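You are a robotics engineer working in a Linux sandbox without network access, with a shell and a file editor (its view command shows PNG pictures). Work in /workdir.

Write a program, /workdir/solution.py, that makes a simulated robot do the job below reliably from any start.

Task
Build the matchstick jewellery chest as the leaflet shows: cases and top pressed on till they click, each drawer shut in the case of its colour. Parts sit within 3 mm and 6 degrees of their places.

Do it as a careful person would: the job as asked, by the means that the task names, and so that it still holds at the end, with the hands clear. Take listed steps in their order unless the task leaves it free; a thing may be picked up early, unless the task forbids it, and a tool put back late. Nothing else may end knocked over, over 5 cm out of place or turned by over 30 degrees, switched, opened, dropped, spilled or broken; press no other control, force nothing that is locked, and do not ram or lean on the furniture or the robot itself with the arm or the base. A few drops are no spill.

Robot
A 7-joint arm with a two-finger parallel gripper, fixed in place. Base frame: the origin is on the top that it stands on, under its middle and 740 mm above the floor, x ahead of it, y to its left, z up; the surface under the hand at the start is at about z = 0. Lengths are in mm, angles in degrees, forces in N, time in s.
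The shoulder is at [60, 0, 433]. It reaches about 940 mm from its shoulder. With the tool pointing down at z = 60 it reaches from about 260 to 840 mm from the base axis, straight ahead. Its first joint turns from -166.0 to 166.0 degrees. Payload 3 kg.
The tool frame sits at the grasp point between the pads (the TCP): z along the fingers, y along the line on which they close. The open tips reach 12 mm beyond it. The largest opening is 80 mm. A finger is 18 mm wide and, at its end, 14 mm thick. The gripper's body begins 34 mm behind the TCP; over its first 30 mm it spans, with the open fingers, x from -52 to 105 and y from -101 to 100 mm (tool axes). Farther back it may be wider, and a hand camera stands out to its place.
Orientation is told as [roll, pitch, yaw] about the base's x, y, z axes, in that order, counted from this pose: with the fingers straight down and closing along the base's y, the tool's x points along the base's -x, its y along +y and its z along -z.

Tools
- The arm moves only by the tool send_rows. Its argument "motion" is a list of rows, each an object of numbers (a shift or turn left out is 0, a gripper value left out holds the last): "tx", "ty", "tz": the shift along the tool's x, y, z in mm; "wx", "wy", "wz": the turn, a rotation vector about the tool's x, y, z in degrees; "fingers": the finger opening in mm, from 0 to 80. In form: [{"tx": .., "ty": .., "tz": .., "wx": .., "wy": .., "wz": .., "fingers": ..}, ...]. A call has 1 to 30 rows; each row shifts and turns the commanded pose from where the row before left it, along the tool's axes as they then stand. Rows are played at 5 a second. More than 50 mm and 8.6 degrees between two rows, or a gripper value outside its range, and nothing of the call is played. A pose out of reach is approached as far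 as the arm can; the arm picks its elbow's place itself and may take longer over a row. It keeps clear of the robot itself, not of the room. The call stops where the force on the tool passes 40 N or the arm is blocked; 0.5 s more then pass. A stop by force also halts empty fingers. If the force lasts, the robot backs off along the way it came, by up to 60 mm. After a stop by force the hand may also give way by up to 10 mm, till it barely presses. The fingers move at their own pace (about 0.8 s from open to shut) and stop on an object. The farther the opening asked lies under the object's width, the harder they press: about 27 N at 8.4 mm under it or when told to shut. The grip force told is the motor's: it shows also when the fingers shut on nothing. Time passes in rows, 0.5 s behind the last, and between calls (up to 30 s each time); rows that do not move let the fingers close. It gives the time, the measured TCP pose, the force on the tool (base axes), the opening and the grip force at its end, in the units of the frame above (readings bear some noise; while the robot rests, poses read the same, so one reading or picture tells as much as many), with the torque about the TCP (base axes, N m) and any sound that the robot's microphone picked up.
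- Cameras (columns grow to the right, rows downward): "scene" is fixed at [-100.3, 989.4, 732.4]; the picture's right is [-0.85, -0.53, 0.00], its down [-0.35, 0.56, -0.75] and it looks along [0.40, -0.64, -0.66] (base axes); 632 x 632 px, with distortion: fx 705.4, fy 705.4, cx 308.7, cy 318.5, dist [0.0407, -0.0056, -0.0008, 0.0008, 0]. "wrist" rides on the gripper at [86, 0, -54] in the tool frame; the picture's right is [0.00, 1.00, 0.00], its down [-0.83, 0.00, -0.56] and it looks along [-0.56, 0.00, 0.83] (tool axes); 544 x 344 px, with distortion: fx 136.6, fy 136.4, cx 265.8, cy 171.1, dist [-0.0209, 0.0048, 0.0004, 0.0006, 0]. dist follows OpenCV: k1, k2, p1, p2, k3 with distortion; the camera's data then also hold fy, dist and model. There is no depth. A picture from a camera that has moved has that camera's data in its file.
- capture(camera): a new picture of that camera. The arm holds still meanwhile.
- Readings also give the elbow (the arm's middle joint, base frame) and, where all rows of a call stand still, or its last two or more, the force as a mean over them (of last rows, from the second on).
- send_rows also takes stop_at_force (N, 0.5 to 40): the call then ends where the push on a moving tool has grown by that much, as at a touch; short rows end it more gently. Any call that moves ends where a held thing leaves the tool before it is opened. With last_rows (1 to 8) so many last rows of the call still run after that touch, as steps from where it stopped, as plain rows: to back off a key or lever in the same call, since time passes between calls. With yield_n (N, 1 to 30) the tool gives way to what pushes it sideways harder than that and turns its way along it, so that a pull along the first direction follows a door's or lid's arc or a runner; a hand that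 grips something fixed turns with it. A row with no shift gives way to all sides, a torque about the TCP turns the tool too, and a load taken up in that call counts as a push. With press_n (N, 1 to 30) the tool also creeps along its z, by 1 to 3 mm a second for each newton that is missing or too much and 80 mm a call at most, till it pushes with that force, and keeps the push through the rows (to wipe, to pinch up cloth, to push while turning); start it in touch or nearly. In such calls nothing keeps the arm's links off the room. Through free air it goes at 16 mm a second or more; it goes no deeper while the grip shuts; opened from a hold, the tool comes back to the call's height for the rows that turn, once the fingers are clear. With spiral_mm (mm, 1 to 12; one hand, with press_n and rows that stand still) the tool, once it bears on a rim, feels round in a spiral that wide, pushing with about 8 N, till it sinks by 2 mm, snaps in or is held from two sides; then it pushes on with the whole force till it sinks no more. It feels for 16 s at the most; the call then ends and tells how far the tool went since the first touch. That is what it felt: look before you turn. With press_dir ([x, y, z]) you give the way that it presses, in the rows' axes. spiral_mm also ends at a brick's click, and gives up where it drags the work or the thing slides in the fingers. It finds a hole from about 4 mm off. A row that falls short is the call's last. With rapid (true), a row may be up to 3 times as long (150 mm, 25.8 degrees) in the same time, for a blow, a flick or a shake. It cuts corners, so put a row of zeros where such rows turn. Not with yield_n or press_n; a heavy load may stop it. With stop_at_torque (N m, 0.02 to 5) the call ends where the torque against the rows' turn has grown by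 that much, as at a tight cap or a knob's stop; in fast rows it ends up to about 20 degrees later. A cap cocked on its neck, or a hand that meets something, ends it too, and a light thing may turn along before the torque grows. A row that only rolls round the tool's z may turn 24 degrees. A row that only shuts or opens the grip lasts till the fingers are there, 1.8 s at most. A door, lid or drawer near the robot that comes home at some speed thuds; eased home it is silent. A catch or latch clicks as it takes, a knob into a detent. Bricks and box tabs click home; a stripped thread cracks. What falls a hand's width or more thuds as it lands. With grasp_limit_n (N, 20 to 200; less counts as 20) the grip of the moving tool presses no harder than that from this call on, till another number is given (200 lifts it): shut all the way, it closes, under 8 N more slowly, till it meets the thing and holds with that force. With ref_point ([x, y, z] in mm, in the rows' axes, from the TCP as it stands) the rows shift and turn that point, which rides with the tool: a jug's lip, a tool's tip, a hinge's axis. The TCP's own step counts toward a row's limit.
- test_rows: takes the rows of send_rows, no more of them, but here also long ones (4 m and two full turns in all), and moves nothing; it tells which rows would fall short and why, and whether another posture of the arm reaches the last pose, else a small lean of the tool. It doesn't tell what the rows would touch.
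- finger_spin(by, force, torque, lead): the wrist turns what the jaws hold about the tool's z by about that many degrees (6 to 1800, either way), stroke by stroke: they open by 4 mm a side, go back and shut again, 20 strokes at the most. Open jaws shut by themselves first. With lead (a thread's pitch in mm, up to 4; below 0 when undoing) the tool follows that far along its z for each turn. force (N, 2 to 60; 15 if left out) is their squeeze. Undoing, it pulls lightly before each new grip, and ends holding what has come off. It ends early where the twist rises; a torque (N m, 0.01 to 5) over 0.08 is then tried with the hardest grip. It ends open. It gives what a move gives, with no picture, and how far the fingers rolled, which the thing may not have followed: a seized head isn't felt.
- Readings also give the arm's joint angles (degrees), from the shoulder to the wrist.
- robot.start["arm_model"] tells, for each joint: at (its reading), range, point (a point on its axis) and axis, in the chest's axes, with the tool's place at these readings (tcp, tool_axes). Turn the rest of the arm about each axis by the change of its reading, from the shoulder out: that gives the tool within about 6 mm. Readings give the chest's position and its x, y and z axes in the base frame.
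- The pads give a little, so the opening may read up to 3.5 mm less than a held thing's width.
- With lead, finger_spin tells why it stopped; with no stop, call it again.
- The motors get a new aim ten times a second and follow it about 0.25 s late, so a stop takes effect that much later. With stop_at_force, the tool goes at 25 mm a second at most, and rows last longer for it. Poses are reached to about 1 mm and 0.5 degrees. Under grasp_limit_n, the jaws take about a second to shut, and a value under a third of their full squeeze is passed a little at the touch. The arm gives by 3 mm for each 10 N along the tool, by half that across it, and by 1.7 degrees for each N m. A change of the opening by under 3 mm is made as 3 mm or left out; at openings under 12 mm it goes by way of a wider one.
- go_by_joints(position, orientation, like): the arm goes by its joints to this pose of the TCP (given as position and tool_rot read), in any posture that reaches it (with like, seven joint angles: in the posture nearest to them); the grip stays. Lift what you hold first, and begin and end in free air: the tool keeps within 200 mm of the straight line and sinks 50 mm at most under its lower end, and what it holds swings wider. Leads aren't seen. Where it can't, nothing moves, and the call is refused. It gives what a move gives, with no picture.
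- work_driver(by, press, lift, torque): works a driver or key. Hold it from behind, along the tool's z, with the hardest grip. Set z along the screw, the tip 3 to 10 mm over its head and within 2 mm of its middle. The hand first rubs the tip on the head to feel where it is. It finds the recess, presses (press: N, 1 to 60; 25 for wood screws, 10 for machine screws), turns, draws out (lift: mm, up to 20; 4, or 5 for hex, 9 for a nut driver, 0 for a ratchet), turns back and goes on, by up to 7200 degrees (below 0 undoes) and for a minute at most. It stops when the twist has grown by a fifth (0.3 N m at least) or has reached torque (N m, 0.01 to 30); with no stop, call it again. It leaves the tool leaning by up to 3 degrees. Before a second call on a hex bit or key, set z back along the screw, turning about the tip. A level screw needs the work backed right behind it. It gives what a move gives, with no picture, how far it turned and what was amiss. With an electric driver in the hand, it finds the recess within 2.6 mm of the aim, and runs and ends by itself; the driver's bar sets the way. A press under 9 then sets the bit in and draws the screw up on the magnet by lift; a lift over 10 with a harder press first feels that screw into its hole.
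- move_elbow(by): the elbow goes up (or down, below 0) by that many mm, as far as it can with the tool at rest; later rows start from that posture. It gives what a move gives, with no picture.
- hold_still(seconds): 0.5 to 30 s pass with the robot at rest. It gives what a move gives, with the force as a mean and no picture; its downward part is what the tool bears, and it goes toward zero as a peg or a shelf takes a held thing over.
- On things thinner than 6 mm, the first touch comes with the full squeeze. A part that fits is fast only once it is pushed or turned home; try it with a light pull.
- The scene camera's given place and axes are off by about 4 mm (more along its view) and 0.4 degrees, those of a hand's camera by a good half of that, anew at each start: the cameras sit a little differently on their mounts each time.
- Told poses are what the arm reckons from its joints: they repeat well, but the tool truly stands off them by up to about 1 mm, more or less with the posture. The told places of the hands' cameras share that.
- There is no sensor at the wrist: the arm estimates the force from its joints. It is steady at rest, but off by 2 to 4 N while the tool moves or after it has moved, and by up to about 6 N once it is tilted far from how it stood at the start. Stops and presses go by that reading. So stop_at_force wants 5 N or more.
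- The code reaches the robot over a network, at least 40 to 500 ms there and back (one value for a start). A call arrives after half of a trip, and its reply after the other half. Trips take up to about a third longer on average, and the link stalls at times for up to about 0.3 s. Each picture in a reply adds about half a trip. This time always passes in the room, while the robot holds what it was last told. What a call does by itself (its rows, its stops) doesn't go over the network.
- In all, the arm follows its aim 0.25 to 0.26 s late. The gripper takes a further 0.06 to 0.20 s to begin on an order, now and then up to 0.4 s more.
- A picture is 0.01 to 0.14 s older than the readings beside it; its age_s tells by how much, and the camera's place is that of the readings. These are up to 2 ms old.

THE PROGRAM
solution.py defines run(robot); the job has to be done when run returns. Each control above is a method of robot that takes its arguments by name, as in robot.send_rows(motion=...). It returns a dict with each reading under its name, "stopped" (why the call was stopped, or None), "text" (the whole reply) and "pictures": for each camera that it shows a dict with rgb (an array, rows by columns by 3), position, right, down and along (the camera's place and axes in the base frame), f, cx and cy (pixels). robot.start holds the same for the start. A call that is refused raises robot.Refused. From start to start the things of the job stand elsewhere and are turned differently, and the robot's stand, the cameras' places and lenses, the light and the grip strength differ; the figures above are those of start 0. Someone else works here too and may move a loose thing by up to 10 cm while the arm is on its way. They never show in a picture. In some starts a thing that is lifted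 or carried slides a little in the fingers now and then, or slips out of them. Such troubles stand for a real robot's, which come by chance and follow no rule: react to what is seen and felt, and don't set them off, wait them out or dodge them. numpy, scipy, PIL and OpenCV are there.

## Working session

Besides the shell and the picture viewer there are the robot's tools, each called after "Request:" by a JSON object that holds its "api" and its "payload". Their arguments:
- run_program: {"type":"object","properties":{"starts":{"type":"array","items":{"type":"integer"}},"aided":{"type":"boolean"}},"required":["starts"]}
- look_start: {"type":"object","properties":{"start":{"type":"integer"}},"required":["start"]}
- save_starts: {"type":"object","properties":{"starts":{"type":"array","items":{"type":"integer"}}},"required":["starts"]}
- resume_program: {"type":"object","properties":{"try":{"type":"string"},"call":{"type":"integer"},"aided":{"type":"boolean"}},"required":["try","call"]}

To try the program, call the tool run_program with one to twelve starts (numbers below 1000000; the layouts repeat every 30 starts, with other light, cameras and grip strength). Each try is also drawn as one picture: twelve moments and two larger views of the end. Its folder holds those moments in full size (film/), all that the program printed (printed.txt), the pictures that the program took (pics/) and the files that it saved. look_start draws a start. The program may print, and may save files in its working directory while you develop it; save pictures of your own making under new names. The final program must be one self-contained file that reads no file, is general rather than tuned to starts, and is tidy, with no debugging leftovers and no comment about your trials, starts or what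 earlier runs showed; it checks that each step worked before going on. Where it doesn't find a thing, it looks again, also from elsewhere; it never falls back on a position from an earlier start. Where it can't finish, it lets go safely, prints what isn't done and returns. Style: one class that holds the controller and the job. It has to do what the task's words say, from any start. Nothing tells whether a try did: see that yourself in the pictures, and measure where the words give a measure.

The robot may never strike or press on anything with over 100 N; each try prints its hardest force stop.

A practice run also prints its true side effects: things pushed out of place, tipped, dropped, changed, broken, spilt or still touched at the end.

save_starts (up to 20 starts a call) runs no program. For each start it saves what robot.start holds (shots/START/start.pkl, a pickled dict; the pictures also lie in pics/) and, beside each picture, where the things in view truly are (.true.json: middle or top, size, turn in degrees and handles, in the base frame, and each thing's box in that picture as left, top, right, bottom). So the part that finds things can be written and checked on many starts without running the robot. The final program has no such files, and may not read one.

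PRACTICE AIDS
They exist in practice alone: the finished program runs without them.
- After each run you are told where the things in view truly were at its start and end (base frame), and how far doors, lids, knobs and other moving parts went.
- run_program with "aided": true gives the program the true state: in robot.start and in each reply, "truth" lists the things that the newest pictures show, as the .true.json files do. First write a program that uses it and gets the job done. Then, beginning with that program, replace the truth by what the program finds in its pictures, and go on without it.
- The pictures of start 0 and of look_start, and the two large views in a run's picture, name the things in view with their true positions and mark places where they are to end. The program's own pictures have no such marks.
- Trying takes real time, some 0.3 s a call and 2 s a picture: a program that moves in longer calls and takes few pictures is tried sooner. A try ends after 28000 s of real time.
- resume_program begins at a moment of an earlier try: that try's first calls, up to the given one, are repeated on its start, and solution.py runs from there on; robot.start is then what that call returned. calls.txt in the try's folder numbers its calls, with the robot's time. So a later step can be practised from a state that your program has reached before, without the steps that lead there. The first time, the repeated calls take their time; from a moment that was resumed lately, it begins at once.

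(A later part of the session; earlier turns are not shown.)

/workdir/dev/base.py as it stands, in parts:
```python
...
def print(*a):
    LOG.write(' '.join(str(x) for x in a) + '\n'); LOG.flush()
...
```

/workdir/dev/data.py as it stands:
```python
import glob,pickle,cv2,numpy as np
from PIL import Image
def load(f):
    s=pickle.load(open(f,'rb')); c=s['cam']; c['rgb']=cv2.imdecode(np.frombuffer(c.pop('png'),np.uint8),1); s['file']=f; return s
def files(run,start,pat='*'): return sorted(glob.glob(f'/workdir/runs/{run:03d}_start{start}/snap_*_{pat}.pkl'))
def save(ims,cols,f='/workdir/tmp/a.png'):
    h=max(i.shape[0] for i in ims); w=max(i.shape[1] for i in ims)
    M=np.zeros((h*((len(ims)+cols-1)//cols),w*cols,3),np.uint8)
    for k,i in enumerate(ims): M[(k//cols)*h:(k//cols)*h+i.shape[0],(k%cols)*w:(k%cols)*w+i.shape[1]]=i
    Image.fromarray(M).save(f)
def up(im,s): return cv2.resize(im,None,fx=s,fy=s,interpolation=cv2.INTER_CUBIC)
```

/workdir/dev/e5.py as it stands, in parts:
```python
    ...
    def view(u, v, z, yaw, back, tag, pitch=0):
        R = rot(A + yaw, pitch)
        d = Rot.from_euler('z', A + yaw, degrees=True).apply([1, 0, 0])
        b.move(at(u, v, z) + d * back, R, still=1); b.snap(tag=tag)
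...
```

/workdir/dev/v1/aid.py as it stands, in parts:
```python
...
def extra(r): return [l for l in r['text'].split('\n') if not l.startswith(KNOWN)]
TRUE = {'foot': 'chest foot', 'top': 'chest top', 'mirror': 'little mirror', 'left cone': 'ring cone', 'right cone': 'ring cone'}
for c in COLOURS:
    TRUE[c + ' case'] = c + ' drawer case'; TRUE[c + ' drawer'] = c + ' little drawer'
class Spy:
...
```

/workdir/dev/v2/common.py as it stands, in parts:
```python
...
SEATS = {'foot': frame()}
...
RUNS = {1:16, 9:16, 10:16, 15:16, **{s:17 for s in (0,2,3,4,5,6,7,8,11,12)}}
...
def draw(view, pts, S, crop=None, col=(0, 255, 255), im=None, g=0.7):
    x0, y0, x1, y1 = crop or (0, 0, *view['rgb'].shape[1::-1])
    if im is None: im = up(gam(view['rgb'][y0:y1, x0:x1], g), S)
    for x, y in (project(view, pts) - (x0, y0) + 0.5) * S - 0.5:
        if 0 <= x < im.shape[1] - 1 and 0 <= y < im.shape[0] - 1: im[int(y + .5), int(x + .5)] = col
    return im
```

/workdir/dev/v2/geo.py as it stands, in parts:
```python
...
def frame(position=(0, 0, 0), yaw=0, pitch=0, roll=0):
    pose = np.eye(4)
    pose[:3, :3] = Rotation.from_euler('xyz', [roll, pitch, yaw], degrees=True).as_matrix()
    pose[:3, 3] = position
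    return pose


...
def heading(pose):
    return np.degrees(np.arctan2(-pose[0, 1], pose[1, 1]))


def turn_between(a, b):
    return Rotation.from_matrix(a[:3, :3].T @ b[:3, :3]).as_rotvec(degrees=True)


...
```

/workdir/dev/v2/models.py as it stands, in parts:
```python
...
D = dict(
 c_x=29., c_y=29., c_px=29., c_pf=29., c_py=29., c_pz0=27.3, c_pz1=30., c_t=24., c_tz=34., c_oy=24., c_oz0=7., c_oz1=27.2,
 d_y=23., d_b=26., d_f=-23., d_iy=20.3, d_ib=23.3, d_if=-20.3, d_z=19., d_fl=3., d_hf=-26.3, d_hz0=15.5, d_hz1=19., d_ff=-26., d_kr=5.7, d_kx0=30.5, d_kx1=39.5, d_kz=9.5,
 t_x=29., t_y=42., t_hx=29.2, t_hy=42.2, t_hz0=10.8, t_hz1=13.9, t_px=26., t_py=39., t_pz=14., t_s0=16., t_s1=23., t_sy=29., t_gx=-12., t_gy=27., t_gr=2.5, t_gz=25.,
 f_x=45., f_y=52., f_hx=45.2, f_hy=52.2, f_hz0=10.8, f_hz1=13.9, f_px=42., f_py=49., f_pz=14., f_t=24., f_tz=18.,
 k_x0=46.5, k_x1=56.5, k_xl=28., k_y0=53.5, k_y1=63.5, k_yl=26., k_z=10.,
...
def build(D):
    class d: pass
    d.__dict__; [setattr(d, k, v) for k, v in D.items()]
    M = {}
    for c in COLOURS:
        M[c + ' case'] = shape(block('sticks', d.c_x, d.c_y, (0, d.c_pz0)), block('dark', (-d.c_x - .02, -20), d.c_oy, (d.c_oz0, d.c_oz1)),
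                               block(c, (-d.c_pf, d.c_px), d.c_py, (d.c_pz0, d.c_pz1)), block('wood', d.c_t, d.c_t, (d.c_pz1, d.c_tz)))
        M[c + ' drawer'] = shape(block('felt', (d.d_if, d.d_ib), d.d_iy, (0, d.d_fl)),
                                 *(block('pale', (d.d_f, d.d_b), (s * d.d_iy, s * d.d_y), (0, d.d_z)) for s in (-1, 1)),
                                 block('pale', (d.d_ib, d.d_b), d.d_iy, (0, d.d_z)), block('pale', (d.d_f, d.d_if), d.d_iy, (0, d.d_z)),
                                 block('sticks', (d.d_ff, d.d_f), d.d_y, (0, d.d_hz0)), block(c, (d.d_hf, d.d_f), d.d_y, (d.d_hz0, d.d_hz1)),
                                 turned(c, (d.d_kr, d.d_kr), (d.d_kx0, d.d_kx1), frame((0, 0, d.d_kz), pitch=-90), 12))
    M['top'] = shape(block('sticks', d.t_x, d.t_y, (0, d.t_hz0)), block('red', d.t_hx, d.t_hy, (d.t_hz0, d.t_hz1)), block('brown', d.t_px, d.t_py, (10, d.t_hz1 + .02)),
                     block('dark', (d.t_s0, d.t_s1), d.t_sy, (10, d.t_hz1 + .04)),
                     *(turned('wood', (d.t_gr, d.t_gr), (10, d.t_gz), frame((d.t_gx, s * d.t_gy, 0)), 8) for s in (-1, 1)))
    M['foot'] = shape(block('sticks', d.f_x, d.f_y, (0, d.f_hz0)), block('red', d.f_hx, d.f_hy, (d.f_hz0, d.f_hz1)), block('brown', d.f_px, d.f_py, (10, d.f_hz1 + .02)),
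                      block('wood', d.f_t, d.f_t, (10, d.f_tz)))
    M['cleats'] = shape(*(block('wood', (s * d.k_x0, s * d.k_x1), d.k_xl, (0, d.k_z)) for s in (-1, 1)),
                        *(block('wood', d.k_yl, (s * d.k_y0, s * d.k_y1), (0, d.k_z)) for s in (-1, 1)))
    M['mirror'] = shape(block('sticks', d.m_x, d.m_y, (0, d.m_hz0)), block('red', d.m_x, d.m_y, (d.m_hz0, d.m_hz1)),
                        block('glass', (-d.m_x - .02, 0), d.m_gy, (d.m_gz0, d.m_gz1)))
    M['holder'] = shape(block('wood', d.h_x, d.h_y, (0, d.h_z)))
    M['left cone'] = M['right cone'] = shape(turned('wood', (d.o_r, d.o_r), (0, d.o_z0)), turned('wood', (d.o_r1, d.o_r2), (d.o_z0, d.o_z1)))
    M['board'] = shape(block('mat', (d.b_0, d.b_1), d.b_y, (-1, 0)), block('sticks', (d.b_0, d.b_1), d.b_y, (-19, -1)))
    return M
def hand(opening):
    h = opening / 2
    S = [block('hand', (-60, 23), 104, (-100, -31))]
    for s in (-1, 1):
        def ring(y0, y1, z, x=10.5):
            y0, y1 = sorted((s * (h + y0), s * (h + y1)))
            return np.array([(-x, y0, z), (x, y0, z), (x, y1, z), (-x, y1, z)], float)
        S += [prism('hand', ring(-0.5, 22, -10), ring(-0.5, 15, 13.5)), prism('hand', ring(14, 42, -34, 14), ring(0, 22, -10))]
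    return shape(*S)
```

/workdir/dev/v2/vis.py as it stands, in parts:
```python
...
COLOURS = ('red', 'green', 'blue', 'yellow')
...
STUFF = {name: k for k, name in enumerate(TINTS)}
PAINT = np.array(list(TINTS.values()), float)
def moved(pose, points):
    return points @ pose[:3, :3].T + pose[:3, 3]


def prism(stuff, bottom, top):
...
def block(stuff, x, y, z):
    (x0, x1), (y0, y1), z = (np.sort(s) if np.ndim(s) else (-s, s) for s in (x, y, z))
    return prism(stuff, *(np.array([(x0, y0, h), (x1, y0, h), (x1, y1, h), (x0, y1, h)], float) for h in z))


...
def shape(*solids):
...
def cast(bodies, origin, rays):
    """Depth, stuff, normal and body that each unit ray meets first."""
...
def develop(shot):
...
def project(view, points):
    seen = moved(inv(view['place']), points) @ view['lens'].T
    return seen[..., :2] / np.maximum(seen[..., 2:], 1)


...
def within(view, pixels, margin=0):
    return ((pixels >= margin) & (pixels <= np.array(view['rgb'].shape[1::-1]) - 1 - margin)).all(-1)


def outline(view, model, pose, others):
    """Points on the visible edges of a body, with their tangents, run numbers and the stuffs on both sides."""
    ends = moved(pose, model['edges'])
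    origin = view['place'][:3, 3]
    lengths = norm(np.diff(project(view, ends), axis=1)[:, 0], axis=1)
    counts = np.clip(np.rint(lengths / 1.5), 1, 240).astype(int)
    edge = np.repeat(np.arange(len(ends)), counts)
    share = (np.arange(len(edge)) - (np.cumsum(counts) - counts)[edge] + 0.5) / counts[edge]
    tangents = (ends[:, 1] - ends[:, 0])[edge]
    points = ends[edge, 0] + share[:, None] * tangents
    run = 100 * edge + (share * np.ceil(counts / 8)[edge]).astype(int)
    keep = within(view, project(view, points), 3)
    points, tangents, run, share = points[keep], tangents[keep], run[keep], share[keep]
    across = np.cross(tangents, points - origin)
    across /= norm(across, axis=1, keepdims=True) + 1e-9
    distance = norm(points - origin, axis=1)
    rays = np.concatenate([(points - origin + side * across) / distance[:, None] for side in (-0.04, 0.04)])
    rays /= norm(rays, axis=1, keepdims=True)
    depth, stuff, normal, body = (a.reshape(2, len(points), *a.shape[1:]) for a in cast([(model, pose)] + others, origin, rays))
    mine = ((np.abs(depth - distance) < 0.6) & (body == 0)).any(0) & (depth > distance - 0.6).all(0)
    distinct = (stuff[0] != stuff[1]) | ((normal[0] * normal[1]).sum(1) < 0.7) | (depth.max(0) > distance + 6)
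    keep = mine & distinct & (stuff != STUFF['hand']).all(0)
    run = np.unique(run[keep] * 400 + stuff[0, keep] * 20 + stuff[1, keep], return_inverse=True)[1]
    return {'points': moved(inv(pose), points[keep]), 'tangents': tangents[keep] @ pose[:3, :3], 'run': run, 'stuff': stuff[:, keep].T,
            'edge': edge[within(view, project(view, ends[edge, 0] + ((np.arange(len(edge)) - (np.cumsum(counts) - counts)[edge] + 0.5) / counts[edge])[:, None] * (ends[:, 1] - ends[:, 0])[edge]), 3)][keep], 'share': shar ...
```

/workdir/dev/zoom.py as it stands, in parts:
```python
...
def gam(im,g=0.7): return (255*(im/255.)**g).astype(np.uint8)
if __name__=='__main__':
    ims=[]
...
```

View /workdir/tmp/a.png

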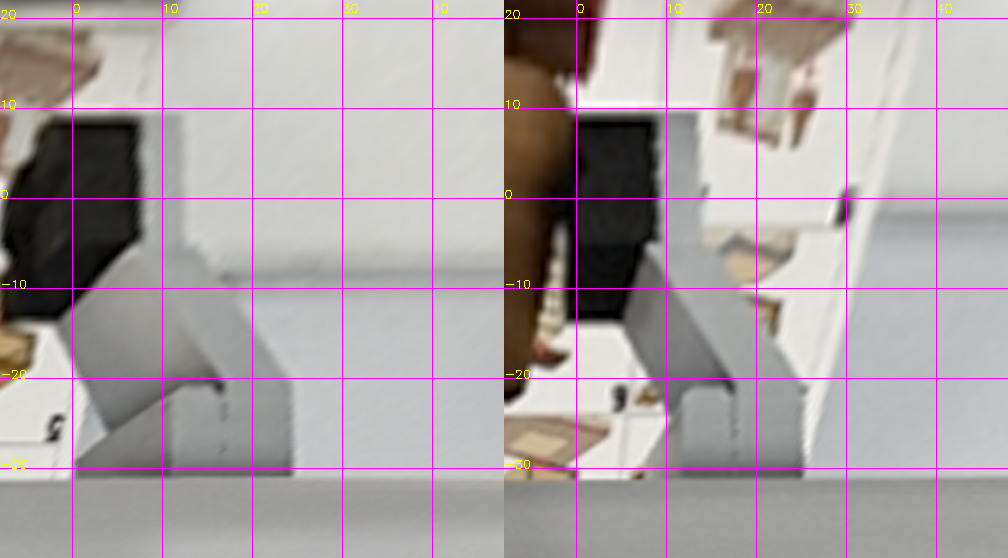

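```bash
cd /workdir/dev/v2; python - <<'E'
s=open('models.py').read()
s=s[:s.index('def hand(')]+'''def hand(opening):
    S = [block('hand', (-60, 19), 104, (-100, -33))]
    for s in (-1, 1):
        def ring(y0, y1, z):
            y0, y1 = sorted((s * (opening / 2 + y0), s * (opening / 2 + y1)))
            return np.array([(-9.5, y0, z), (9.5, y0, z), (9.5, y1, z), (-9.5, y1, z)], float)
        S += [prism('hand', ring(0, 15, -4), ring(0, 15, 12.5)), prism('hand', ring(14, 27, -18), ring(6, 15, -4)),
              prism('hand', ring(10, 27, -34), ring(10, 27, -18))]
    return shape(*S)
'''
open('models.py','w').write(s)
s=open('vis.py').read()
s=s[:s.index('def outline(')]+'''def outline(view, model, pose, others):
    """Points on the visible edges of a body, the directions across them, their runs and the stuffs on both sides."""
    ends, origin = moved(pose, model['edges']), view['place'][:3, 3]
    counts = np.clip(np.rint(norm(np.diff(project(view, ends), axis=1)[:, 0], axis=1) / 1.5), 1, 240).astype(int)
    edge = np.repeat(np.arange(len(ends)), counts)
    share = (np.arange(len(edge)) - (np.cumsum(counts) - counts)[edge] + 0.5) / counts[edge]
    tangents = (ends[:, 1] - ends[:, 0])[edge]
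    points = ends[edge, 0] + share[:, None] * tangents
    across, distance = unit(np.cross(tangents, points - origin)), norm(points - origin, axis=1)
    met = cast([(model, pose)] + others, origin, unit(np.r_[points - 0.04 * across, points + 0.04 * across] - origin))
    depth, stuff, normal, body = (a.reshape(2, len(edge), *a.shape[1:]) for a in met)
    keep = (((np.abs(depth - distance) < 0.6) & (body == 0)).any(0) & (depth > distance - 0.6).all(0)
            & ((stuff[0] != stuff[1]) | ((normal[0] * normal[1]).sum(1) < 0.7) | (depth.max(0) > distance + 6))
            & (stuff != STUFF['hand']).all(0) & within(view, project(view, points), 3))
    marks = np.c_[edge, (share * np.ceil(counts / 8)[edge]).astype(int), stuff.T][keep]
    marks, run = np.unique(marks, axis=0, return_inverse=True)
    return points[keep], across[keep], run.ravel(), marks[:, 2:], edge[keep], share[keep]


def unit(vectors):
    return vectors / (norm(vectors, axis=-1, keepdims=True) + 1e-9)


def steps_seen(view, model, pose, others, reach):
    """For each run of edge points: the offsets (pixels) and strengths of the colour steps that the picture shows near it."""
    points, across, run, stuffs, edge, share = outline(view, model, pose, others)
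    if not len(run):
        return None
    pixels = project(view, points)
    way = (project(view, points + 0.1 * across) - pixels) / 0.1
    offsets = np.arange(-reach - 1.25, reach + 1.3, 0.5)
    spots = (pixels[:, None] + offsets[:, None] * unit(way)[:, None]).astype(np.float32)
    counts = np.bincount(run)
    mean = csr_matrix((1 / counts[run], (run, np.arange(len(run)))))
    profile = (mean @ cv2.remap(view['rgb'], spots, None, cv2.INTER_CUBIC).reshape(len(run), -1)).reshape(len(counts), -1, 3)
    change = profile[:, 3:] - profile[:, :-3]
    level = norm(profile[:, 3:] + profile[:, :-3], axis=2) / 2
    expected = unit(np.array([PAINT[stuffs[:, 1]] * shade - PAINT[stuffs[:, 0]] for shade in (0.55, 1, 1.8)]))
    step = np.maximum(np.einsum('rkc,src->srk', change, expected).max(0), 1e-3)
    before, here, after = step[:, :-2], step[:, 1:-1], step[:, 2:]
    peak = (here > before) & (here >= after)
    offsets = offsets[2:-3] + 0.25 + 0.25 * (after - before) / np.maximum(2 * here - before - after, 1e-6) * peak
    contrast = here * (here / (norm(change, axis=2)[:, 1:-1] + 1e-2)) / (8 + 0.15 * level[:, 1:-1] + 12 / np.sqrt(counts)[:, None])
    return {'offsets': offsets, 'strengths': peak * contrast ** 2 / (1 + contrast ** 2), 'weights': np.minimum(counts / 8, 1),
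            'rates': mean @ (np.c_[across, np.cross(points, across)] * norm(way, axis=1, keepdims=True)),
            'mean': mean, 'edge': edge, 'share': share, 'n3': across * norm(way, axis=1, keepdims=True), 'points': points, 'stuffs': stuffs, 'run': run}


def levers(about):
    """The twist in the base frame that each shift (mm) and turn (degree) in the given frame makes."""
    turn = about[:3, :3] * np.radians(1)
    return np.block([[about[:3, :3], np.cross(about[:3, 3], turn.T).T], [np.zeros((3, 3)), turn]])


def twist(values):
    pose = frame(values[:3])
    pose[:3, :3] = Rotation.from_rotvec(values[3:], degrees=True).as_matrix()
    return pose


def pull(seen, expected, width):
    """Each run's likeliest offset near the expected one, and its weight."""
    likely = seen['strengths'] * np.exp(-0.5 * ((seen['offsets'] - expected[:, None]) / width) ** 2)
    best = likely.argmax(1)[:, None]
    return np.take_along_axis(seen['offsets'], best, 1)[:, 0], likely.max(1) * seen['weights']
'''
open('vis.py','w').write(s)
E
cat > bundle.py <<'E'
from common import *
import scipy.sparse as sp, scipy.sparse.linalg as spl, os, time, json
np.set_printoptions(suppress=True, precision=2, linewidth=200)
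if os.path.exists('dims.json'): D.update(json.load(open('dims.json')))
TRUE = {'foot': 'chest foot', 'top': 'chest top', 'mirror': 'little mirror', 'left cone': 'ring cone', 'right cone': 'ring cone'}
for c in COLOURS: TRUE[c + ' case'] = c + ' drawer case'; TRUE[c + ' drawer'] = c + ' little drawer'
D.setdefault('s_case', 30.1); D.setdefault('s_0', 14.)
def seats(D):
    S = dict(SEATS); S.update({c + ' case': frame((0, 0, D['s_0'] + D['s_case'] * k)) for k, c in enumerate(COLOURS)}); S['top'] = frame((0, 0, D['s_0'] + 4 * D['s_case'])); return S
def edges(D):
    M = build(D); S = seats(D)
    return {**{n: m['edges'] for n, m in M.items()}, **{('T', n): moved(S[n] @ inv(SEATS[n]), moved(SEATS[n], M[n]['edges'])) for n in SEATS}}
KEYS = list(D)
def dim_jac(D):
    e0 = edges(D); out = {n: np.zeros((*e.shape, len(KEYS))) for n, e in e0.items()}
    for j, k in enumerate(KEYS):
        e1 = edges({**D, k: D[k] + 0.01})
        for n in e0: out[n][..., j] = (e1[n] - e0[n]) / 0.01
    return out
def snaps(start):
    out = []
    for f in files(RUNS[start], start):
        if 'trouble' in f: break
        if 'wrist' not in f: continue
        s = load(f); s['view'] = develop(s.pop('cam')); s['view']['rgb'] = s['view']['rgb'].astype(np.float16); s['told'] = s['view']['place'].copy(); out.append(s)
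    return out
STATE = pickle.load(open('state.pkl', 'rb')) if os.path.exists('state.pkl') else {}
def normal_eq(start, S, reach, width, DJ, M, resid=None):
    P = STATE.setdefault(start, {}); idx = {}; prior = {}
    def par(key, sig):
        if key not in idx: idx[key] = len(idx); prior[key] = np.array(sig, float); P.setdefault(key, np.zeros(6))
        return P[key]
    rows = []; board = S[0]['foot']; ST = seats(D); sup = []
    for i, s in enumerate(S):
        err = par(('view', i), (.4, .4, .4, .06, .06, .06)); mount = par('mount', (2, 2, 2, .4, .4, .4))
        true_hand = s['pose'] @ twist(err)
        v = dict(s['view']); v['rgb'] = v['rgb'].astype(np.float32); v['place'] = true_hand @ twist(mount) @ inv(s['pose']) @ s['told']
        B = {}; K = {}
        def add(n, key, base, sig, local=np.eye(4)):
            K[n] = (key, base @ twist(par(key, sig))); B[n] = (M[n], K[n][1] @ local)
        for n, p in s['loose'].items(): add(n, (n, tuple(p[:2, 3].round())), p, (1, 1, .1, .01, .01, 1))
        for n in s['built']:
            if 'drawer' in n or 'cone' in n or n == 'mirror': B[n] = (M[n], s['foot'] @ SEATS[n])
            else: add(n, ('tower', i if i > 4 else 0), s['foot'], (1, 1, .1, .03, .03, 1), ST[n])
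        for n in ('board', 'cleats'): add(n, 'board', board, (1, 1, .1, .01, .01, .5))
        if 'mirror' in K: B['holder'] = (M['holder'], B['mirror'][1]); K['holder'] = K['mirror']
        if s['held']:
            n = s['held']; B[n] = (M[n], true_hand @ s['in_hand'])
        B['hand'] = (hand(s['opening']), true_hand)
        for n in K:
            m, p = B[n]
            if norm(moved(p, m['middle']) - v['place'][:3, 3]) > 260 and n != 'board': continue
            seen = steps_seen(v, m, p, [b for k, b in B.items() if k != n], reach)
            if seen is None: continue
            r, w = pull(seen, np.zeros(len(seen['weights'])), width)
            q = w.sum() / seen['weights'].sum(); sup.append((i, n, q))
            if q < 0.15 and reach < 3: continue
            px = project(v, seen['mean'] @ seen['points']); rad = norm((px - v['lens'][:2, 2]) / v['lens'][0, 0], axis=1)
            w = w / (1 + (rad / 1.0) ** 4)
            key, about = K[n]; tower = key[0] == 'tower'
            dj = DJ[('T', n) if tower else n][seen['edge']]; dj = dj[:, 0] + seen['share'][:, None, None] * (dj[:, 1] - dj[:, 0])
            Jd = seen['mean'] @ np.einsum('pc,pcj->pj', seen['n3'] @ about[:3, :3], dj)
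            Jh = -seen['rates'] @ levers(true_hand)
            rows.append((r, w, Jd, [(idx[key], seen['rates'] @ levers(about)), (idx['mount'], Jh), (idx[('view', i)], Jh)]))
            if resid is not None:
                e = np.rint(seen['mean'] @ seen['edge']).astype(int); sc = norm(seen['rates'][:, :3], axis=1)
                for a in zip(e, map(tuple, seen['stuffs']), r / sc, w, seen['weights']): resid.setdefault((n.split()[-1], a[0], a[1]), []).append(a[2:])
    nd = len(KEYS); N = nd + 6 * len(idx); H = np.zeros((N, N)); g = np.zeros(N); e2 = ws = 0
    for r, w, Jd, blocks in rows:
        J = np.hstack([Jd] + [b for _, b in blocks]); ii = np.r_[np.arange(nd), np.concatenate([nd + 6 * k + np.arange(6) for k, _ in blocks])]
        w = w / 0.7 ** 2; H[np.ix_(ii, ii)] += J.T @ (J * w[:, None]); g[ii] += J.T @ (w * r); e2 += (w * r * r).sum(); ws += w.sum()
    for key, k in idx.items():
        ii = nd + 6 * k + np.arange(6); H[ii, ii] += 1 / prior[key] ** 2; g[ii] -= P[key] / prior[key] ** 2
    return H, g, idx, np.sqrt(e2 / ws), sup
def apply(start, idx, x):
    for key, k in idx.items(): STATE[start][key] += x[6 * k:6 * k + 6]
if __name__ == '__main__':
    starts = list(map(int, sys.argv[1].split(','))); mode = sys.argv[2]; nd = len(KEYS)
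    if mode == 'pose':
        M = build(D); DJ = dim_jac(D)
        for st in starts:
            S = snaps(st)
            for n, reach, width in [(5, 6, 4), (5, 5, 3), (5, 4, 2), (8, 3, 1.5), (8, 2.5, 1), (99, 3, 1.5), (99, 2.5, 1)]:
                H, g, idx, rms, sup = normal_eq(st, S[:n], reach, width, DJ, M)
                apply(st, idx, np.linalg.solve(H[nd:, nd:], g[nd:]))
            print(st, len(S), 'rms %.2f' % rms, 'support %.2f' % np.median([q for *_, q in sup]), 'mount', STATE[st]['mount'], 'board', STATE[st]['board'], flush=True)
    else:
        SS = {st: snaps(st) for st in starts}
        for it in range(int(sys.argv[3])):
            M = build(D); DJ = dim_jac(D); A = np.eye(nd) / 0.5 ** 2; b = np.zeros(nd); keep = {}; resid = {}
            for st in starts:
                H, g, idx, rms, sup = normal_eq(st, SS[st], 2.5, float(sys.argv[4]), DJ, M, resid)
                X = np.linalg.solve(H[nd:, nd:], np.c_[H[nd:, :nd], g[nd:]]); A += H[:nd, :nd] - H[:nd, nd:] @ X[:, :-1]; b += g[:nd] - H[:nd, nd:] @ X[:, -1]; keep[st] = (idx, X)
                print(st, '%.2f/%.2f' % (rms, np.median([q for *_, q in sup])), end=' ', flush=True)
            x = np.linalg.solve(A, b); print('max step %.2f' % np.abs(x).max())
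            for k, dx in zip(KEYS, x): D[k] += dx
            for st, (idx, X) in keep.items(): apply(st, idx, X[:, -1] - X[:, :-1] @ x)
        print(' '.join('%s=%.2f' % kv for kv in D.items())); json.dump(D, open('dims.json', 'w')); pickle.dump(resid, open('resid.pkl', 'wb'))
    pickle.dump(STATE, open('state.pkl', 'wb'))
E
export OMP_NUM_THREADS=1 OPENBLAS_NUM_THREADS=1; time python bundle.py 6,9,0 pose
```

```text
6 81 rms 0.61 support 0.50 mount [ 1.86 -0.65 -2.74 -0.24  0.06  0.17] board [ 1.41 -0.28 -0.26  0.    0.01 -0.04]
9 32 rms 0.59 support 0.53 mount [-2.08 -2.53  2.99 -0.03 -0.07 -0.15] board [ 0.65 -0.98 -0.05  0.02 -0.   -0.09]
0 44 rms 0.66 support 0.37 mount [-0.75  0.9  -0.26 -0.32 -0.02  0.15] board [ 0.05 -0.97 -0.17  0.01  0.01 -0.05]
real	0m37.526s
user	0m36.511s
sys	0m1.295s
```

```bash
cd /workdir/dev/v2; export OMP_NUM_THREADS=1 OPENBLAS_NUM_THREADS=1; time python bundle.py 1,5,8,10,11,12,15 pose; time python bundle.py 6,9,0,1,5,8,10,12,15 dims 5 1.0
```

```text
1 78 rms 0.59 support 0.49 mount [-0.3   3.01  1.83 -0.23 -0.09 -0.12] board [ 0.03 -0.7  -0.3   0.02  0.01 -0.02]
5 50 rms 0.61 support 0.50 mount [-0.66 -1.3  -0.61 -0.07  0.02 -0.05] board [ 1.01  0.19 -0.06 -0.01 -0.   -0.19]
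8 81 rms 0.58 support 0.47 mount [-1.31 -0.17  1.59  0.15 -0.17  0.05] board [ 0.17 -1.25 -0.31  0.    0.02  0.03]
10 81 rms 0.61 support 0.45 mount [ 2.26  2.32 -4.21  0.12 -0.18 -0.15] board [ 1.06  0.83 -0.32  0.02  0.01 -0.02]
11 82 rms 0.66 support 0.35 mount [-2.26  0.36  0.37  0.06 -0.22  0.14] board [-0.36  0.22 -0.43  0.03  0.02  0.1 ]
12 81 rms 0.62 support 0.42 mount [-0.26  0.89 -5.14  0.01 -0.1  -0.02] board [ 1.23 -1.34 -0.45 -0.01  0.01 -0.03]
15 27 rms 0.57 support 0.54 mount [ 3.96 -1.06 -4.01  0.06 -0.2   0.32] board [-0.56 -0.05  0.02  0.01 -0.   -0.01]
6 0.56/0.52 9 0.57/0.53 0 0.62/0.38 1 0.56/0.50 5 0.56/0.52 8 0.55/0.48 10 0.57/0.46 12 0.57/0.44 15 0.54/0.56 max step 1.28
6 0.45/0.60 9 0.47/0.60 0 0.53/0.45 1 0.48/0.57 5 0.44/0.59 8 0.45/0.55 10 0.48/0.53 12 0.48/0.51 15 0.45/0.63 max step 0.58
6 0.42/0.61 9 0.43/0.62 0 0.51/0.45 1 0.45/0.58 5 0.40/0.61 8 0.43/0.56 10 0.44/0.53 12 0.46/0.52 15 0.43/0.65 max step 0.63
6 0.41/0.61 9 0.42/0.62 0 0.51/0.45 1 0.44/0.59 5 0.40/0.61 8 0.41/0.57 10 0.43/0.54 12 0.45/0.52 15 0.42/0.66 max step 0.73
6 0.41/0.62 9 0.41/0.63 0 0.50/0.46 1 0.44/0.59 5 0.39/0.61 8 0.41/0.56 10 0.42/0.54 12 0.44/0.52 15 0.41/0.66 max step 1.01
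c_x=28.77 c_y=29.00 c_px=28.82 c_pf=28.86 c_py=28.91 c_pz0=26.70 c_pz1=29.89 c_t=23.54 c_tz=32.78 c_oy=23.75 c_oz0=7.65 c_oz1=27.13 d_y=23.28 d_b=26.78 d_f=-24.00 d_iy=21.08 d_ib=23.63 d_if=-21.67 d_z=18.66 d_fl=4.05 d_hf=-26.61 d_hz0=17.18 d_hz1=18.21 d_ff=-26.18 d_kr=5.66 d_kx0=31.06 d_kx1=39.30 d_kz=9.93 t_x=28.79 t_y=41.91 t_hx=28.75 t_hy=41.64 t_hz0=10.14 t_hz1=14.58 t_px=26.09 t_py=39.78 t_pz=14.00 t_s0=16.60 t_s1=23.04 t_sy=28.59 t_gx=-11.15 t_gy=27.08 t_gr=2.58 t_gz=24.27 f_x=44.76 f_y=52.05 f_hx=45.33 f_hy=51.81 f_hz0=8.96 f_hz1=13.38 f_px=42.31 f_py=49.59 f_pz=14.00 f_t=23.60 f_tz=16.45 k_x0=45.48 k_x1=56.89 k_xl=30.69 k_y0=52.23 k_y1=64.09 k_yl=26.93 k_z=8.94 m_x=3.01 m_y=27.62 m_hz0=62.10 m_hz1=66.09 m_gy=21.85 m_gz0=15.75 m_gz1=51.88 h_x=9.44 h_y=33.09 h_z=9.63 o_r=8.74 o_z0=10.14 o_r1=8.73 o_r2=2.53 o_z1=33.61 b_0=-119.35 b_1=179.12 b_y=339.14 s_case=29.99 s_0=14.21
real	1m52.869s
user	1m51.407s
sys	0m2.339s

real	4m42.616s
user	4m32.383s
sys	0m11.493s
```

```bash
cd /workdir/dev/v2; cat > res.py <<'E'
from bundle import *
R=pickle.load(open('resid.pkl','rb')); M=build(D); names=list(TINTS)
G={}
for (k,e,st),a in R.items():
    m=[m for n,m in M.items() if n.split()[-1]==k][0]; ed=m['edges'][e]
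    nm=tuple('col' if names[s] in COLOURS and k in('case','drawer') else names[s] for s in st)
    mid=ed.mean(0); ax='xyz'[np.abs(ed[1]-ed[0]).argmax()]
    if k=='cone' or norm(ed[1]-ed[0])<3.5 : continue
    G.setdefault((k,ax,round(mid[0]),abs(round(mid[1])),round(mid[2])),[]).extend(a)
for key in sorted(G):
    a=np.array(G[key])
    if a[:,2].sum()<int(sys.argv[1]): continue
    w=a[:,1]; print('%s %s %d %d %d: n%d s%.2f rms%.2f'%(*key,a[:,2].sum(),w.sum()/a[:,2].sum(),np.sqrt((w*a[:,0]**2).sum()/w.sum())),end=' | ')
E
python res.py 700
cat > t3.py <<'E'
from bundle import *
st=int(sys.argv[1]); S=snaps(st); P=STATE[st]; M=build(D); ST=seats(D); ims=[]; board=S[0]['foot']
for i in map(int,sys.argv[2].split(',')):
    s=S[i]; th=s['pose']@twist(P[('view',i)]); v=dict(s['view']); v['rgb']=v['rgb'].astype(np.float32); v['place']=th@twist(P['mount'])@inv(s['pose'])@s['told']
    B={n:(M[n],p@twist(P[(n,tuple(p[:2,3].round()))])) for n,p in s['loose'].items()}
    for n in s['built']: B[n]=(M[n],s['foot']@twist(P[('tower',i if i>4 else 0)])@ST[n])
    for n in('board','cleats'): B[n]=(M[n],board@twist(P['board']))
    if 'mirror' in s['loose']: B['holder']=(M['holder'],B['mirror'][1])
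    if s['held']: B[s['held']]=(M[s['held']],th@s['in_hand'])
    B['hand']=(hand(s['opening']),th)
    pts=np.concatenate([outline(v,m,p,[b for k,b in B.items() if k!=n])[0] for n,(m,p) in B.items()])
    ims.append(draw(v,pts,3.5,tuple(map(int,sys.argv[3].split(',')))))
save(ims,3)
E
python t3.py 6 2,10,25,35,66,71 190,120,340,270
```

```text
board x 30 339 0: n9816 s0.25 rms0.22 | board y -119 0 -19: n953 s0.03 rms0.89 | board y -119 0 -1: n1722 s0.47 rms0.14 | board y -119 0 0: n7863 s0.33 rms0.26 | board y 179 0 0: n6476 s0.50 rms0.52 | case x 0 24 30: n777 s0.10 rms0.48 | case x 0 24 33: n2025 s0.31 rms0.29 | case x 0 29 0: n2727 s0.27 rms0.33 | case x 0 29 27: n4666 s0.21 rms0.58 | case x 0 29 30: n3470 s0.26 rms0.35 | case y -29 0 0: n4371 s0.50 rms0.30 | case y -29 0 8: n3586 s0.22 rms0.60 | case y -29 0 27: n5802 s0.42 rms0.46 | case y -29 0 30: n5125 s0.35 rms0.39 | case y -24 0 30: n1074 s0.25 rms0.59 | case y -24 0 33: n1221 s0.44 rms0.21 | case y 24 0 33: n1049 s0.20 rms0.35 | case y 29 0 30: n1263 s0.21 rms0.32 | case z -29 24 17: n2996 s0.39 rms0.28 | case z -29 29 13: n4488 s0.33 rms0.25 | case z 29 29 13: n1455 s0.18 rms0.36 | cleats x 0 64 9: n2341 s0.67 rms0.25 | cleats y -57 0 0: n1166 s0.26 rms0.98 | cleats y -57 0 9: n1432 s0.61 rms0.33 | cleats y -45 0 9: n962 s0.59 rms0.23 | drawer x 1 21 4: n1951 s0.23 rms0.32 | drawer x 1 21 19: n4152 s0.40 rms0.27 | drawer x 1 23 0: n1775 s0.29 rms0.35 | drawer x 1 23 19: n4611 s0.40 rms0.27 | drawer y -27 0 17: n914 s0.28 rms0.66 | drawer y -27 0 18: n2059 s0.20 rms0.53 | drawer y -24 0 18: n1356 s0.39 rms0.52 | drawer y -24 0 19: n1881 s0.30 rms0.55 | drawer y -22 0 19: n1892 s0.37 rms0.26 | drawer y 24 0 4: n967 s0.20 rms0.37 | drawer y 24 0 19: n2056 s0.43 rms0.35 | drawer y 27 0 19: n2029 s0.42 rms0.31 |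 drawer z -26 23 9: n831 s0.22 rms0.38 | drawer z -24 23 9: n1101 s0.06 rms1.03 | drawer z 27 23 9: n719 s0.26 rms0.56 | foot x 0 50 13: n3108 s0.21 rms0.80 | foot x 0 52 9: n2475 s0.29 rms0.48 | foot x 0 52 13: n3451 s0.45 rms0.40 | foot y -45 0 0: n823 s0.29 rms0.41 | foot y -45 0 9: n2319 s0.45 rms0.39 | foot y -45 0 13: n2651 s0.27 rms0.75 | foot y -42 0 13: n2496 s0.33 rms0.44 | foot y 42 0 13: n739 s0.22 rms0.67 | foot y 45 0 13: n817 s0.38 rms0.44 | top x 0 40 15: n1007 s0.23 rms0.47 | top x 0 42 15: n1129 s0.40 rms0.38 | top y -29 0 0: n1133 s0.27 rms0.47 | top y -29 0 10: n2515 s0.37 rms0.34 | top y -29 0 15: n1497 s0.23 rms0.52 | top y -26 0 15: n1409 s0.37 rms0.36 | 
```

View /workdir/tmp/a.png

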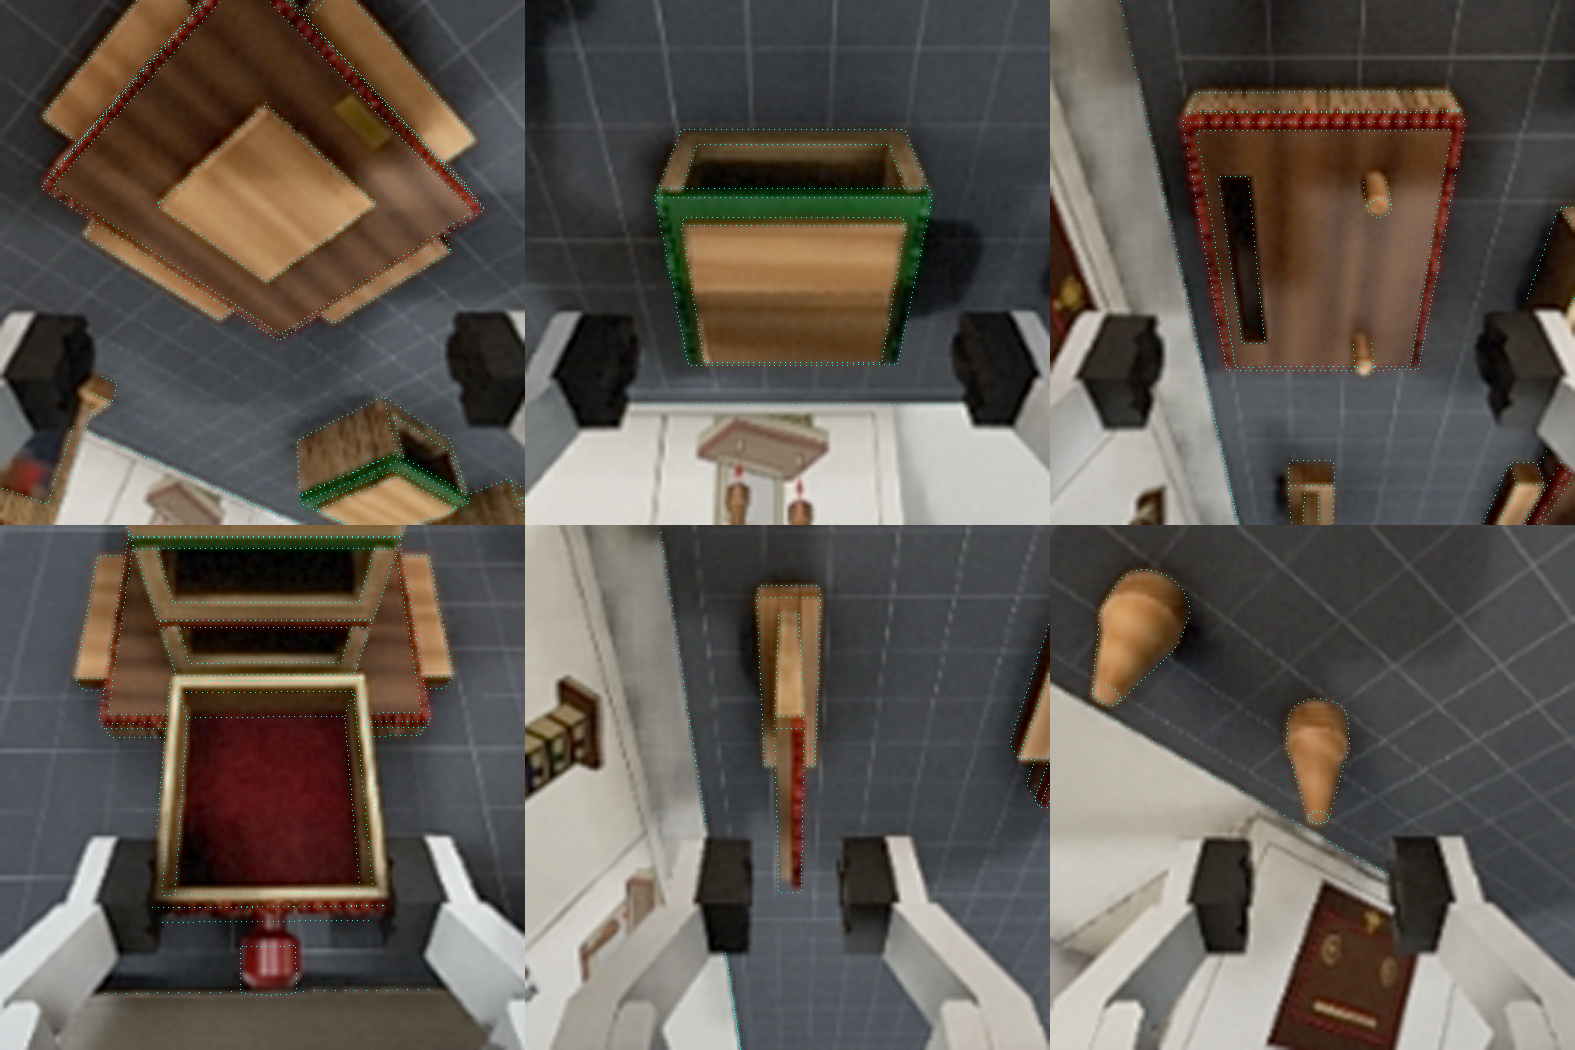

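```bash
cd /workdir/dev/v2; python - <<'E'
import json
s=open('models.py').read()
s=s.replace("""shape(block('sticks', d.m_x, d.m_y, (0, d.m_hz0)), block('red', d.m_x, d.m_y, (d.m_hz0, d.m_hz1)),""",
"""shape(block('wood', (0, d.m_x), d.m_y, (0, d.m_bz)), block('wood', (-d.m_x, 0), d.m_y, (0, d.m_hz0)), block('red', (-d.m_x, 0), d.m_y, (d.m_hz0, d.m_hz1)),""")
s=s.replace("m_x=3.,","m_x=3., m_bz=65.,")
s=s.replace("block('sticks', (d.d_ff, d.d_f), d.d_y, (0, d.d_hz0)), block(c, (d.d_hf, d.d_f), d.d_y, (d.d_hz0, d.d_hz1))","block('sticks', (d.d_hf, d.d_f), d.d_y, (0, d.d_hz1 - 3)), block(c, (d.d_hf, d.d_f), d.d_y, (d.d_hz1 - 3, d.d_hz1))")
s=s.replace("block('red', d.t_hx, d.t_hy,","block('red', d.t_x, d.t_y,").replace("block('red', d.f_hx, d.f_hy,","block('red', d.f_x, d.f_y,")
s=s.replace("block(c, (-d.c_pf, d.c_px), d.c_py,","block(c, d.c_x, d.c_y,").replace("(d.c_oz0, d.c_oz1)","(d.c_oz0, d.c_pz0)").replace("(d.o_r1, d.o_r2)","(d.o_r, d.o_r2)")
s=s.replace("shape(block('mat', (d.b_0, d.b_1), d.b_y, (-1, 0)), block('sticks', (d.b_0, d.b_1), d.b_y, (-19, -1)))","shape(block('mat', (d.b_0, d.b_1), d.b_y, (-.02, 0)), block('sticks', (d.b_0, d.b_1), d.b_y, (-19, -.02)))")
open('models.py','w').write(s)
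D=json.load(open('dims.json')); D.update(m_x=3,f_hz0=10,d_hz1=18.5); json.dump(D,open('dims.json','w'))
E
cat >> vis.py <<'E'


def refine(views, model, pose, about, spread, prior, reaches=(3, 2), mount=(0,) * 6):
    """Fits pose to the pictures. It may shift and turn in the frame about by spread, counted from prior."""
    scales = np.r_[spread, mount]
    start = inv(about) @ pose @ inv(prior) @ about
    state = np.r_[start[:3, 3], turn_between(np.eye(4), start), np.zeros(6)]
    for reach in reaches:
        here = about @ twist(state[:6])
        pose, found = here @ inv(about) @ prior, []
        for view in views:
            view = {**view, 'place': view['hand'] @ twist(state[6:]) @ inv(view['hand']) @ view['place']}
            seen = steps_seen(view, model, pose, view['others'], reach)
            if seen:
                seen['rates'] = seen['rates'] @ np.c_[levers(here), -levers(view['hand'])]
                found.append(seen)
        if not found:
            return {'pose': pose, 'score': 0, 'support': 0, 'mount': np.eye(4), 'doubt': np.array(spread), 'runs': 0}
        seen = {key: np.concatenate([s[key] for s in found]) for key in ('offsets', 'strengths', 'weights', 'rates')}
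        rates, change = seen['rates'] * scales, np.zeros(12)
        for width in np.linspace(reach / 2, reach / 3, 5):
            offsets, weights = pull(seen, rates @ change, width)
            normal = rates.T @ (rates * weights[:, None]) * GAIN + np.eye(12)
            change = np.linalg.solve(normal, rates.T @ (weights * offsets) * GAIN - state / np.maximum(scales, 1e-3))
        state = state + change * scales
    total = seen['weights'].sum()
    return {'pose': about @ twist(state[:6]) @ inv(about) @ prior, 'score': weights.sum() - BASE * total, 'support': weights.sum() / total,
            'mount': twist(state[6:]), 'doubt': (np.sqrt(np.diag(inv(normal))) * scales)[:6], 'runs': total}


GAIN, BASE = 2., 0.15


def search(view, model, pose, about, spread, reach, tries=6, draw=np.random.default_rng(0)):
    """The best fit among the likeliest poses within reach (pixels) of pose."""
    seeds = [pose]
    seen = steps_seen(view, model, pose, view['others'], reach)
    if seen:
        rates = seen['rates'] @ levers(about)
        changes = draw.uniform(-1, 1, (6000, 6)) * spread * draw.uniform(0.3, 2, (6000, 1))
        grid = np.arange(-reach - 3, reach + 3.1, 0.5)
        table = np.stack([pull(seen, np.full(len(rates), offset), 1.2)[1] for offset in grid], 1)
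        offsets = changes @ rates.T
        scores = table[np.arange(len(rates)), np.clip(np.rint(2 * (offsets - grid[0])), 0, len(grid) - 1).astype(int)].sum(1)
        for _ in range(tries):
            best = scores.argmax()
            seeds.append(about @ twist(changes[best]) @ inv(about) @ pose)
            scores[np.sqrt(((offsets - offsets[best]) ** 2).mean(1)) < 1.8] = -1
    return max((refine([view], model, seed, about, spread, pose, (4, 3, 2)) for seed in seeds), key=lambda fit: fit['score'])
E
cat > t4.py <<'E'
# in-hand fits, with the bundle's mount
from bundle import *
import vis
M=build(D); ST=seats(D)
def prep(s,P,board,i):
    v=dict(s['view']); v['rgb']=v['rgb'].astype(np.float32); v['hand']=s['pose']; v['place']=s['pose']@twist(P['mount'])@inv(s['pose'])@s['told']
    B={n:(M[n],p) for n,p in s['loose'].items()}
    for n in s['built']: B[n]=(M[n],s['foot']@ST[n])
    for n in('board','cleats'): B[n]=(M[n],board@twist(P['board']))
    B['holder']=(M['holder'],board@twist(P['board'])@frame((142,0,0)))
    if s['held']: B[s['held']]=(M[s['held']],s['pose']@s['in_hand'])
    B['hand']=(hand(s['opening']),s['pose'])
    return v,B
def vec(T): return np.r_[T[:3,3],turn_between(np.eye(4),T)]
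if __name__=='__main__':
  for st in map(int,sys.argv[1].split(',')):
    S=snaps(st); P=STATE[st]; last=None
    for i,s in enumerate(S):
        if not s['held']: continue
        v,B=prep(s,P,S[0]['foot'],i); n=s['held']; m,p=B.pop(n); v['others']=list(B.values())
        about=p.copy(); about[:3,:3]=frame(yaw=heading(s['pose']))[:3,:3]; about[:3,3]=s['pose'][:3,3]
        f=refine([v],m,p,about,(5,.5,5,.3,6,.3),p,(4,3,2,2))
        d=vec(inv(about)@f['pose']@inv(p)@about)
        if s['tag'].startswith('grasp'): print('\n%d %-13s'%(st,n),end='')
        print(' |%d %5.1f %4.1f %4.1f p%4.1f s%.2f'%(i,*d[:3],d[4],f['support']),end='')
        if s['tag'].startswith('grasp'): print(' ~%.1f %.1f %.1f'%tuple(f['doubt'][[0,2,4]]),end='')
E
export OMP_NUM_THREADS=1 OPENBLAS_NUM_THREADS=1; time python t4.py 6,11
```

```text
6 red case      |6   1.3 -0.0  0.0 p 0.1 s0.56 ~0.3 0.2 0.4 |7   1.1 -0.4 -0.3 p 0.9 s0.60 |8   1.1 -0.3 -0.2 p 0.5 s0.58
6 green case    |11   1.9  0.2  0.2 p-0.8 s0.52 ~0.3 0.2 0.3 |12   1.4 -0.4  0.3 p 0.3 s0.64 |13   1.6 -0.3 -0.0 p 0.9 s0.63
6 blue case     |16   1.6 -0.1 -0.4 p 0.8 s0.60 ~0.3 0.2 0.3 |17   1.3 -0.2  0.1 p-0.1 s0.65 |18   1.4 -0.3 -0.6 p 1.0 s0.68
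6 yellow case   |21   1.7 -0.3  0.5 p-0.8 s0.63 ~0.3 0.2 0.3 |22   1.6 -0.2  0.4 p-0.0 s0.63 |23   1.1 -0.4 -0.0 p 0.0 s0.62
6 top           |26  -0.5 -0.6  0.5 p 1.0 s0.39 ~0.3 0.3 0.3 |27  -0.2 -0.5  0.2 p 0.9 s0.47 |28  -0.1 -0.5 -0.3 p 0.8 s0.46
6 red drawer    |31   1.5 -0.3 -0.3 p-0.1 s0.52 ~0.5 0.4 0.4 |32   1.6 -0.2 -0.0 p-0.4 s0.50
6 red drawer    |34  -1.3  1.1  0.4 p-0.0 s0.75 ~0.1 0.8 1.0 |35  -1.3  0.7  0.5 p 0.1 s0.74 |36  -1.3  0.6  0.4 p 0.1 s0.75 |37  -1.4  0.9  0.4 p-0.1 s0.74
6 green drawer  |40   1.0 -0.4 -0.1 p-0.1 s0.55 ~0.9 0.6 0.4 |41   1.5 -0.3 -0.3 p-0.2 s0.58
6 green drawer  |43  -0.3  0.9  0.5 p 0.1 s0.77 ~0.1 0.8 1.0 |44  -0.5  1.2  0.3 p 0.2 s0.78 |45  -0.4  1.1  0.4 p 0.2 s0.80 |46  -0.4  0.7  0.4 p 0.4 s0.79
6 blue drawer   |49   1.2 -0.7 -0.2 p-0.3 s0.63 ~0.2 0.5 0.6 |50   1.3 -0.6 -0.4 p-0.3 s0.66
6 blue drawer   |52  -1.7  0.9  0.7 p-0.4 s0.75 ~0.1 0.9 1.1 |53  -2.0  0.8  0.5 p-0.3 s0.74 |54  -1.6  0.7  0.6 p-0.3 s0.74 |55  -2.1  0.7  0.5 p-0.4 s0.74
6 yellow drawer |58   1.9 -0.4 -0.4 p-0.3 s0.54 ~0.4 0.3 0.3 |59   1.4 -0.5 -0.1 p-0.3 s0.49
6 yellow drawer |61  -0.9  0.4  0.6 p-0.8 s0.82 ~0.1 0.8 0.9 |62  -0.7  0.7  0.4 p-0.8 s0.74 |63  -0.9  0.8  0.7 p-0.8 s0.77 |64  -0.8  0.8  0.5 p-1.2 s0.76
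6 mirror        |67   0.4 -0.6 -1.0 p 0.4 s0.61 ~2.6 2.0 1.9 |68   0.3 -0.9 -1.2 p 0.4 s0.62 |69   0.5 -1.0 -1.0 p 0.5 s0.63
6 left cone     |72   0.0 -0.3 -0.7 p 0.1 s0.36 ~4.6 1.4 5.8 |73   2.2 -0.2  0.4 p-0.4 s0.53 |74   2.6 -0.4  0.5 p-0.1 s0.51
6 right cone    |77   2.3 -0.0  0.1 p 1.1 s0.52 ~4.5 1.3 5.4 |78   2.7 -0.0 -0.5 p 0.3 s0.54 |79   2.9 -0.1 -0.1 p-0.1 s0.62
11 red case      |6  -1.3 -0.1  0.8 p-0.3 s0.39 ~0.3 0.2 0.3 |7  -1.4 -0.0  0.1 p 0.9 s0.48 |8  -1.6 -0.1  1.0 p 0.0 s0.43
11 green case    |11  -1.4  0.0  0.5 p-0.4 s0.34 ~0.3 0.2 0.3 |12  -1.4  0.1  0.9 p-0.2 s0.45 |13  -1.3  0.2  0.0 p 0.9 s0.48
11 blue case     |16  -0.9  0.3  0.7 p 0.7 s0.44 ~0.3 0.3 0.4 |17  -1.0  0.0  1.3 p 0.1 s0.53 |18  -1.4 -0.1  1.3 p 0.1 s0.51
11 yellow case   |21  -1.4  0.2  0.6 p-0.4 s0.49 ~0.3 0.2 0.3 |22  -1.8  0.3  0.8 p-0.2 s0.55 |23  -1.7  0.1  0.5 p-0.1 s0.55
11 top           |26  -0.5  1.5  0.7 p 0.5 s0.18 ~0.4 0.3 0.4 |27   0.4  1.3  0.5 p 0.9 s0.37 |28   0.4  1.0  0.1 p 0.6 s0.32
11 red drawer    |31  -1.6  0.1  0.6 p-0.1 s0.30 ~0.7 0.4 0.5 |32  -1.6 -0.2  1.1 p-0.8 s0.40
11 red drawer    |34   2.1 -0.2 -0.4 p 1.2 s0.66 ~0.1 0.9 1.2 |35   2.3  0.1 -0.2 p 1.2 s0.65 |36   2.2  0.0 -0.2 p 1.5 s0.65 |37   2.3  0.4  0.0 p 0.4 s0.64
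11 green drawer  |40  -1.7  0.2  0.7 p-0.4 s0.38 ~0.8 0.5 0.4 |41  -1.3 -0.0  0.5 p 0.1 s0.37
11 green drawer  |43   0.3  0.3  1.5 p-4.5 s0.32 ~0.2 0.9 1.1 |44   2.4  0.1 -0.2 p 0.8 s0.62 |45   0.4 -0.0  1.9 p-4.2 s0.35 |46   0.0  0.3  0.1 p 0.1 s0.41
11 blue drawer   |50  -2.4 -0.6  0.5 p-0.3 s0.49 ~0.1 0.3 0.7 |51  -2.4 -0.2  0.5 p 0.3 s0.52
11 blue drawer   |53   0.7 -0.1 -0.7 p 2.5 s0.36 ~0.2 1.0 1.4 |54  -1.2 -0.0  3.0 p-6.2 s0.46 |55   1.3  0.0 -0.1 p 0.7 s0.64 |56   1.6 -0.4  0.4 p 0.1 s0.67
11 yellow drawer |59  -0.6  0.1  0.7 p-0.8 s0.31 ~0.3 0.3 0.5 |60  -0.7  0.2  1.6 p-1.1 s0.37
11 yellow drawer |62   0.8  0.1  0.1 p 0.2 s0.68 ~0.1 0.8 1.0 |63   0.9  0.2 -0.2 p 0.1 s0.61 |64   0.6  0.1  0.1 p 0.6 s0.63 |65   0.8  0.1  0.3 p-0.7 s0.64
11 mirror        |68   1.2  0.7 -0.6 p-0.1 s0.15 ~3.1 2.5 2.6 |69   0.2  0.5 -0.2 p 0.2 s0.35 |70   0.5  0.8 -0.0 p 0.5 s0.44
11 left cone     |73   0.9  0.0  0.6 p-0.2 s0.11 ~3.1 1.2 5.7 |74   2.6 -0.3 -1.2 p-1.1 s0.39 |75   0.2 -0.2  0.3 p 0.9 s0.42
11 right cone    |78   0.6  0.0 -1.7 p 0.6 s0.52 ~4.5 1.2 5.7 |79   1.3  0.3  0.3 p-0.1 s0.39 |80   0.2  0.0  0.4 p 0.6 s0.45
real	0m4.276s
user	0m4.328s
sys	0m0.262s
```

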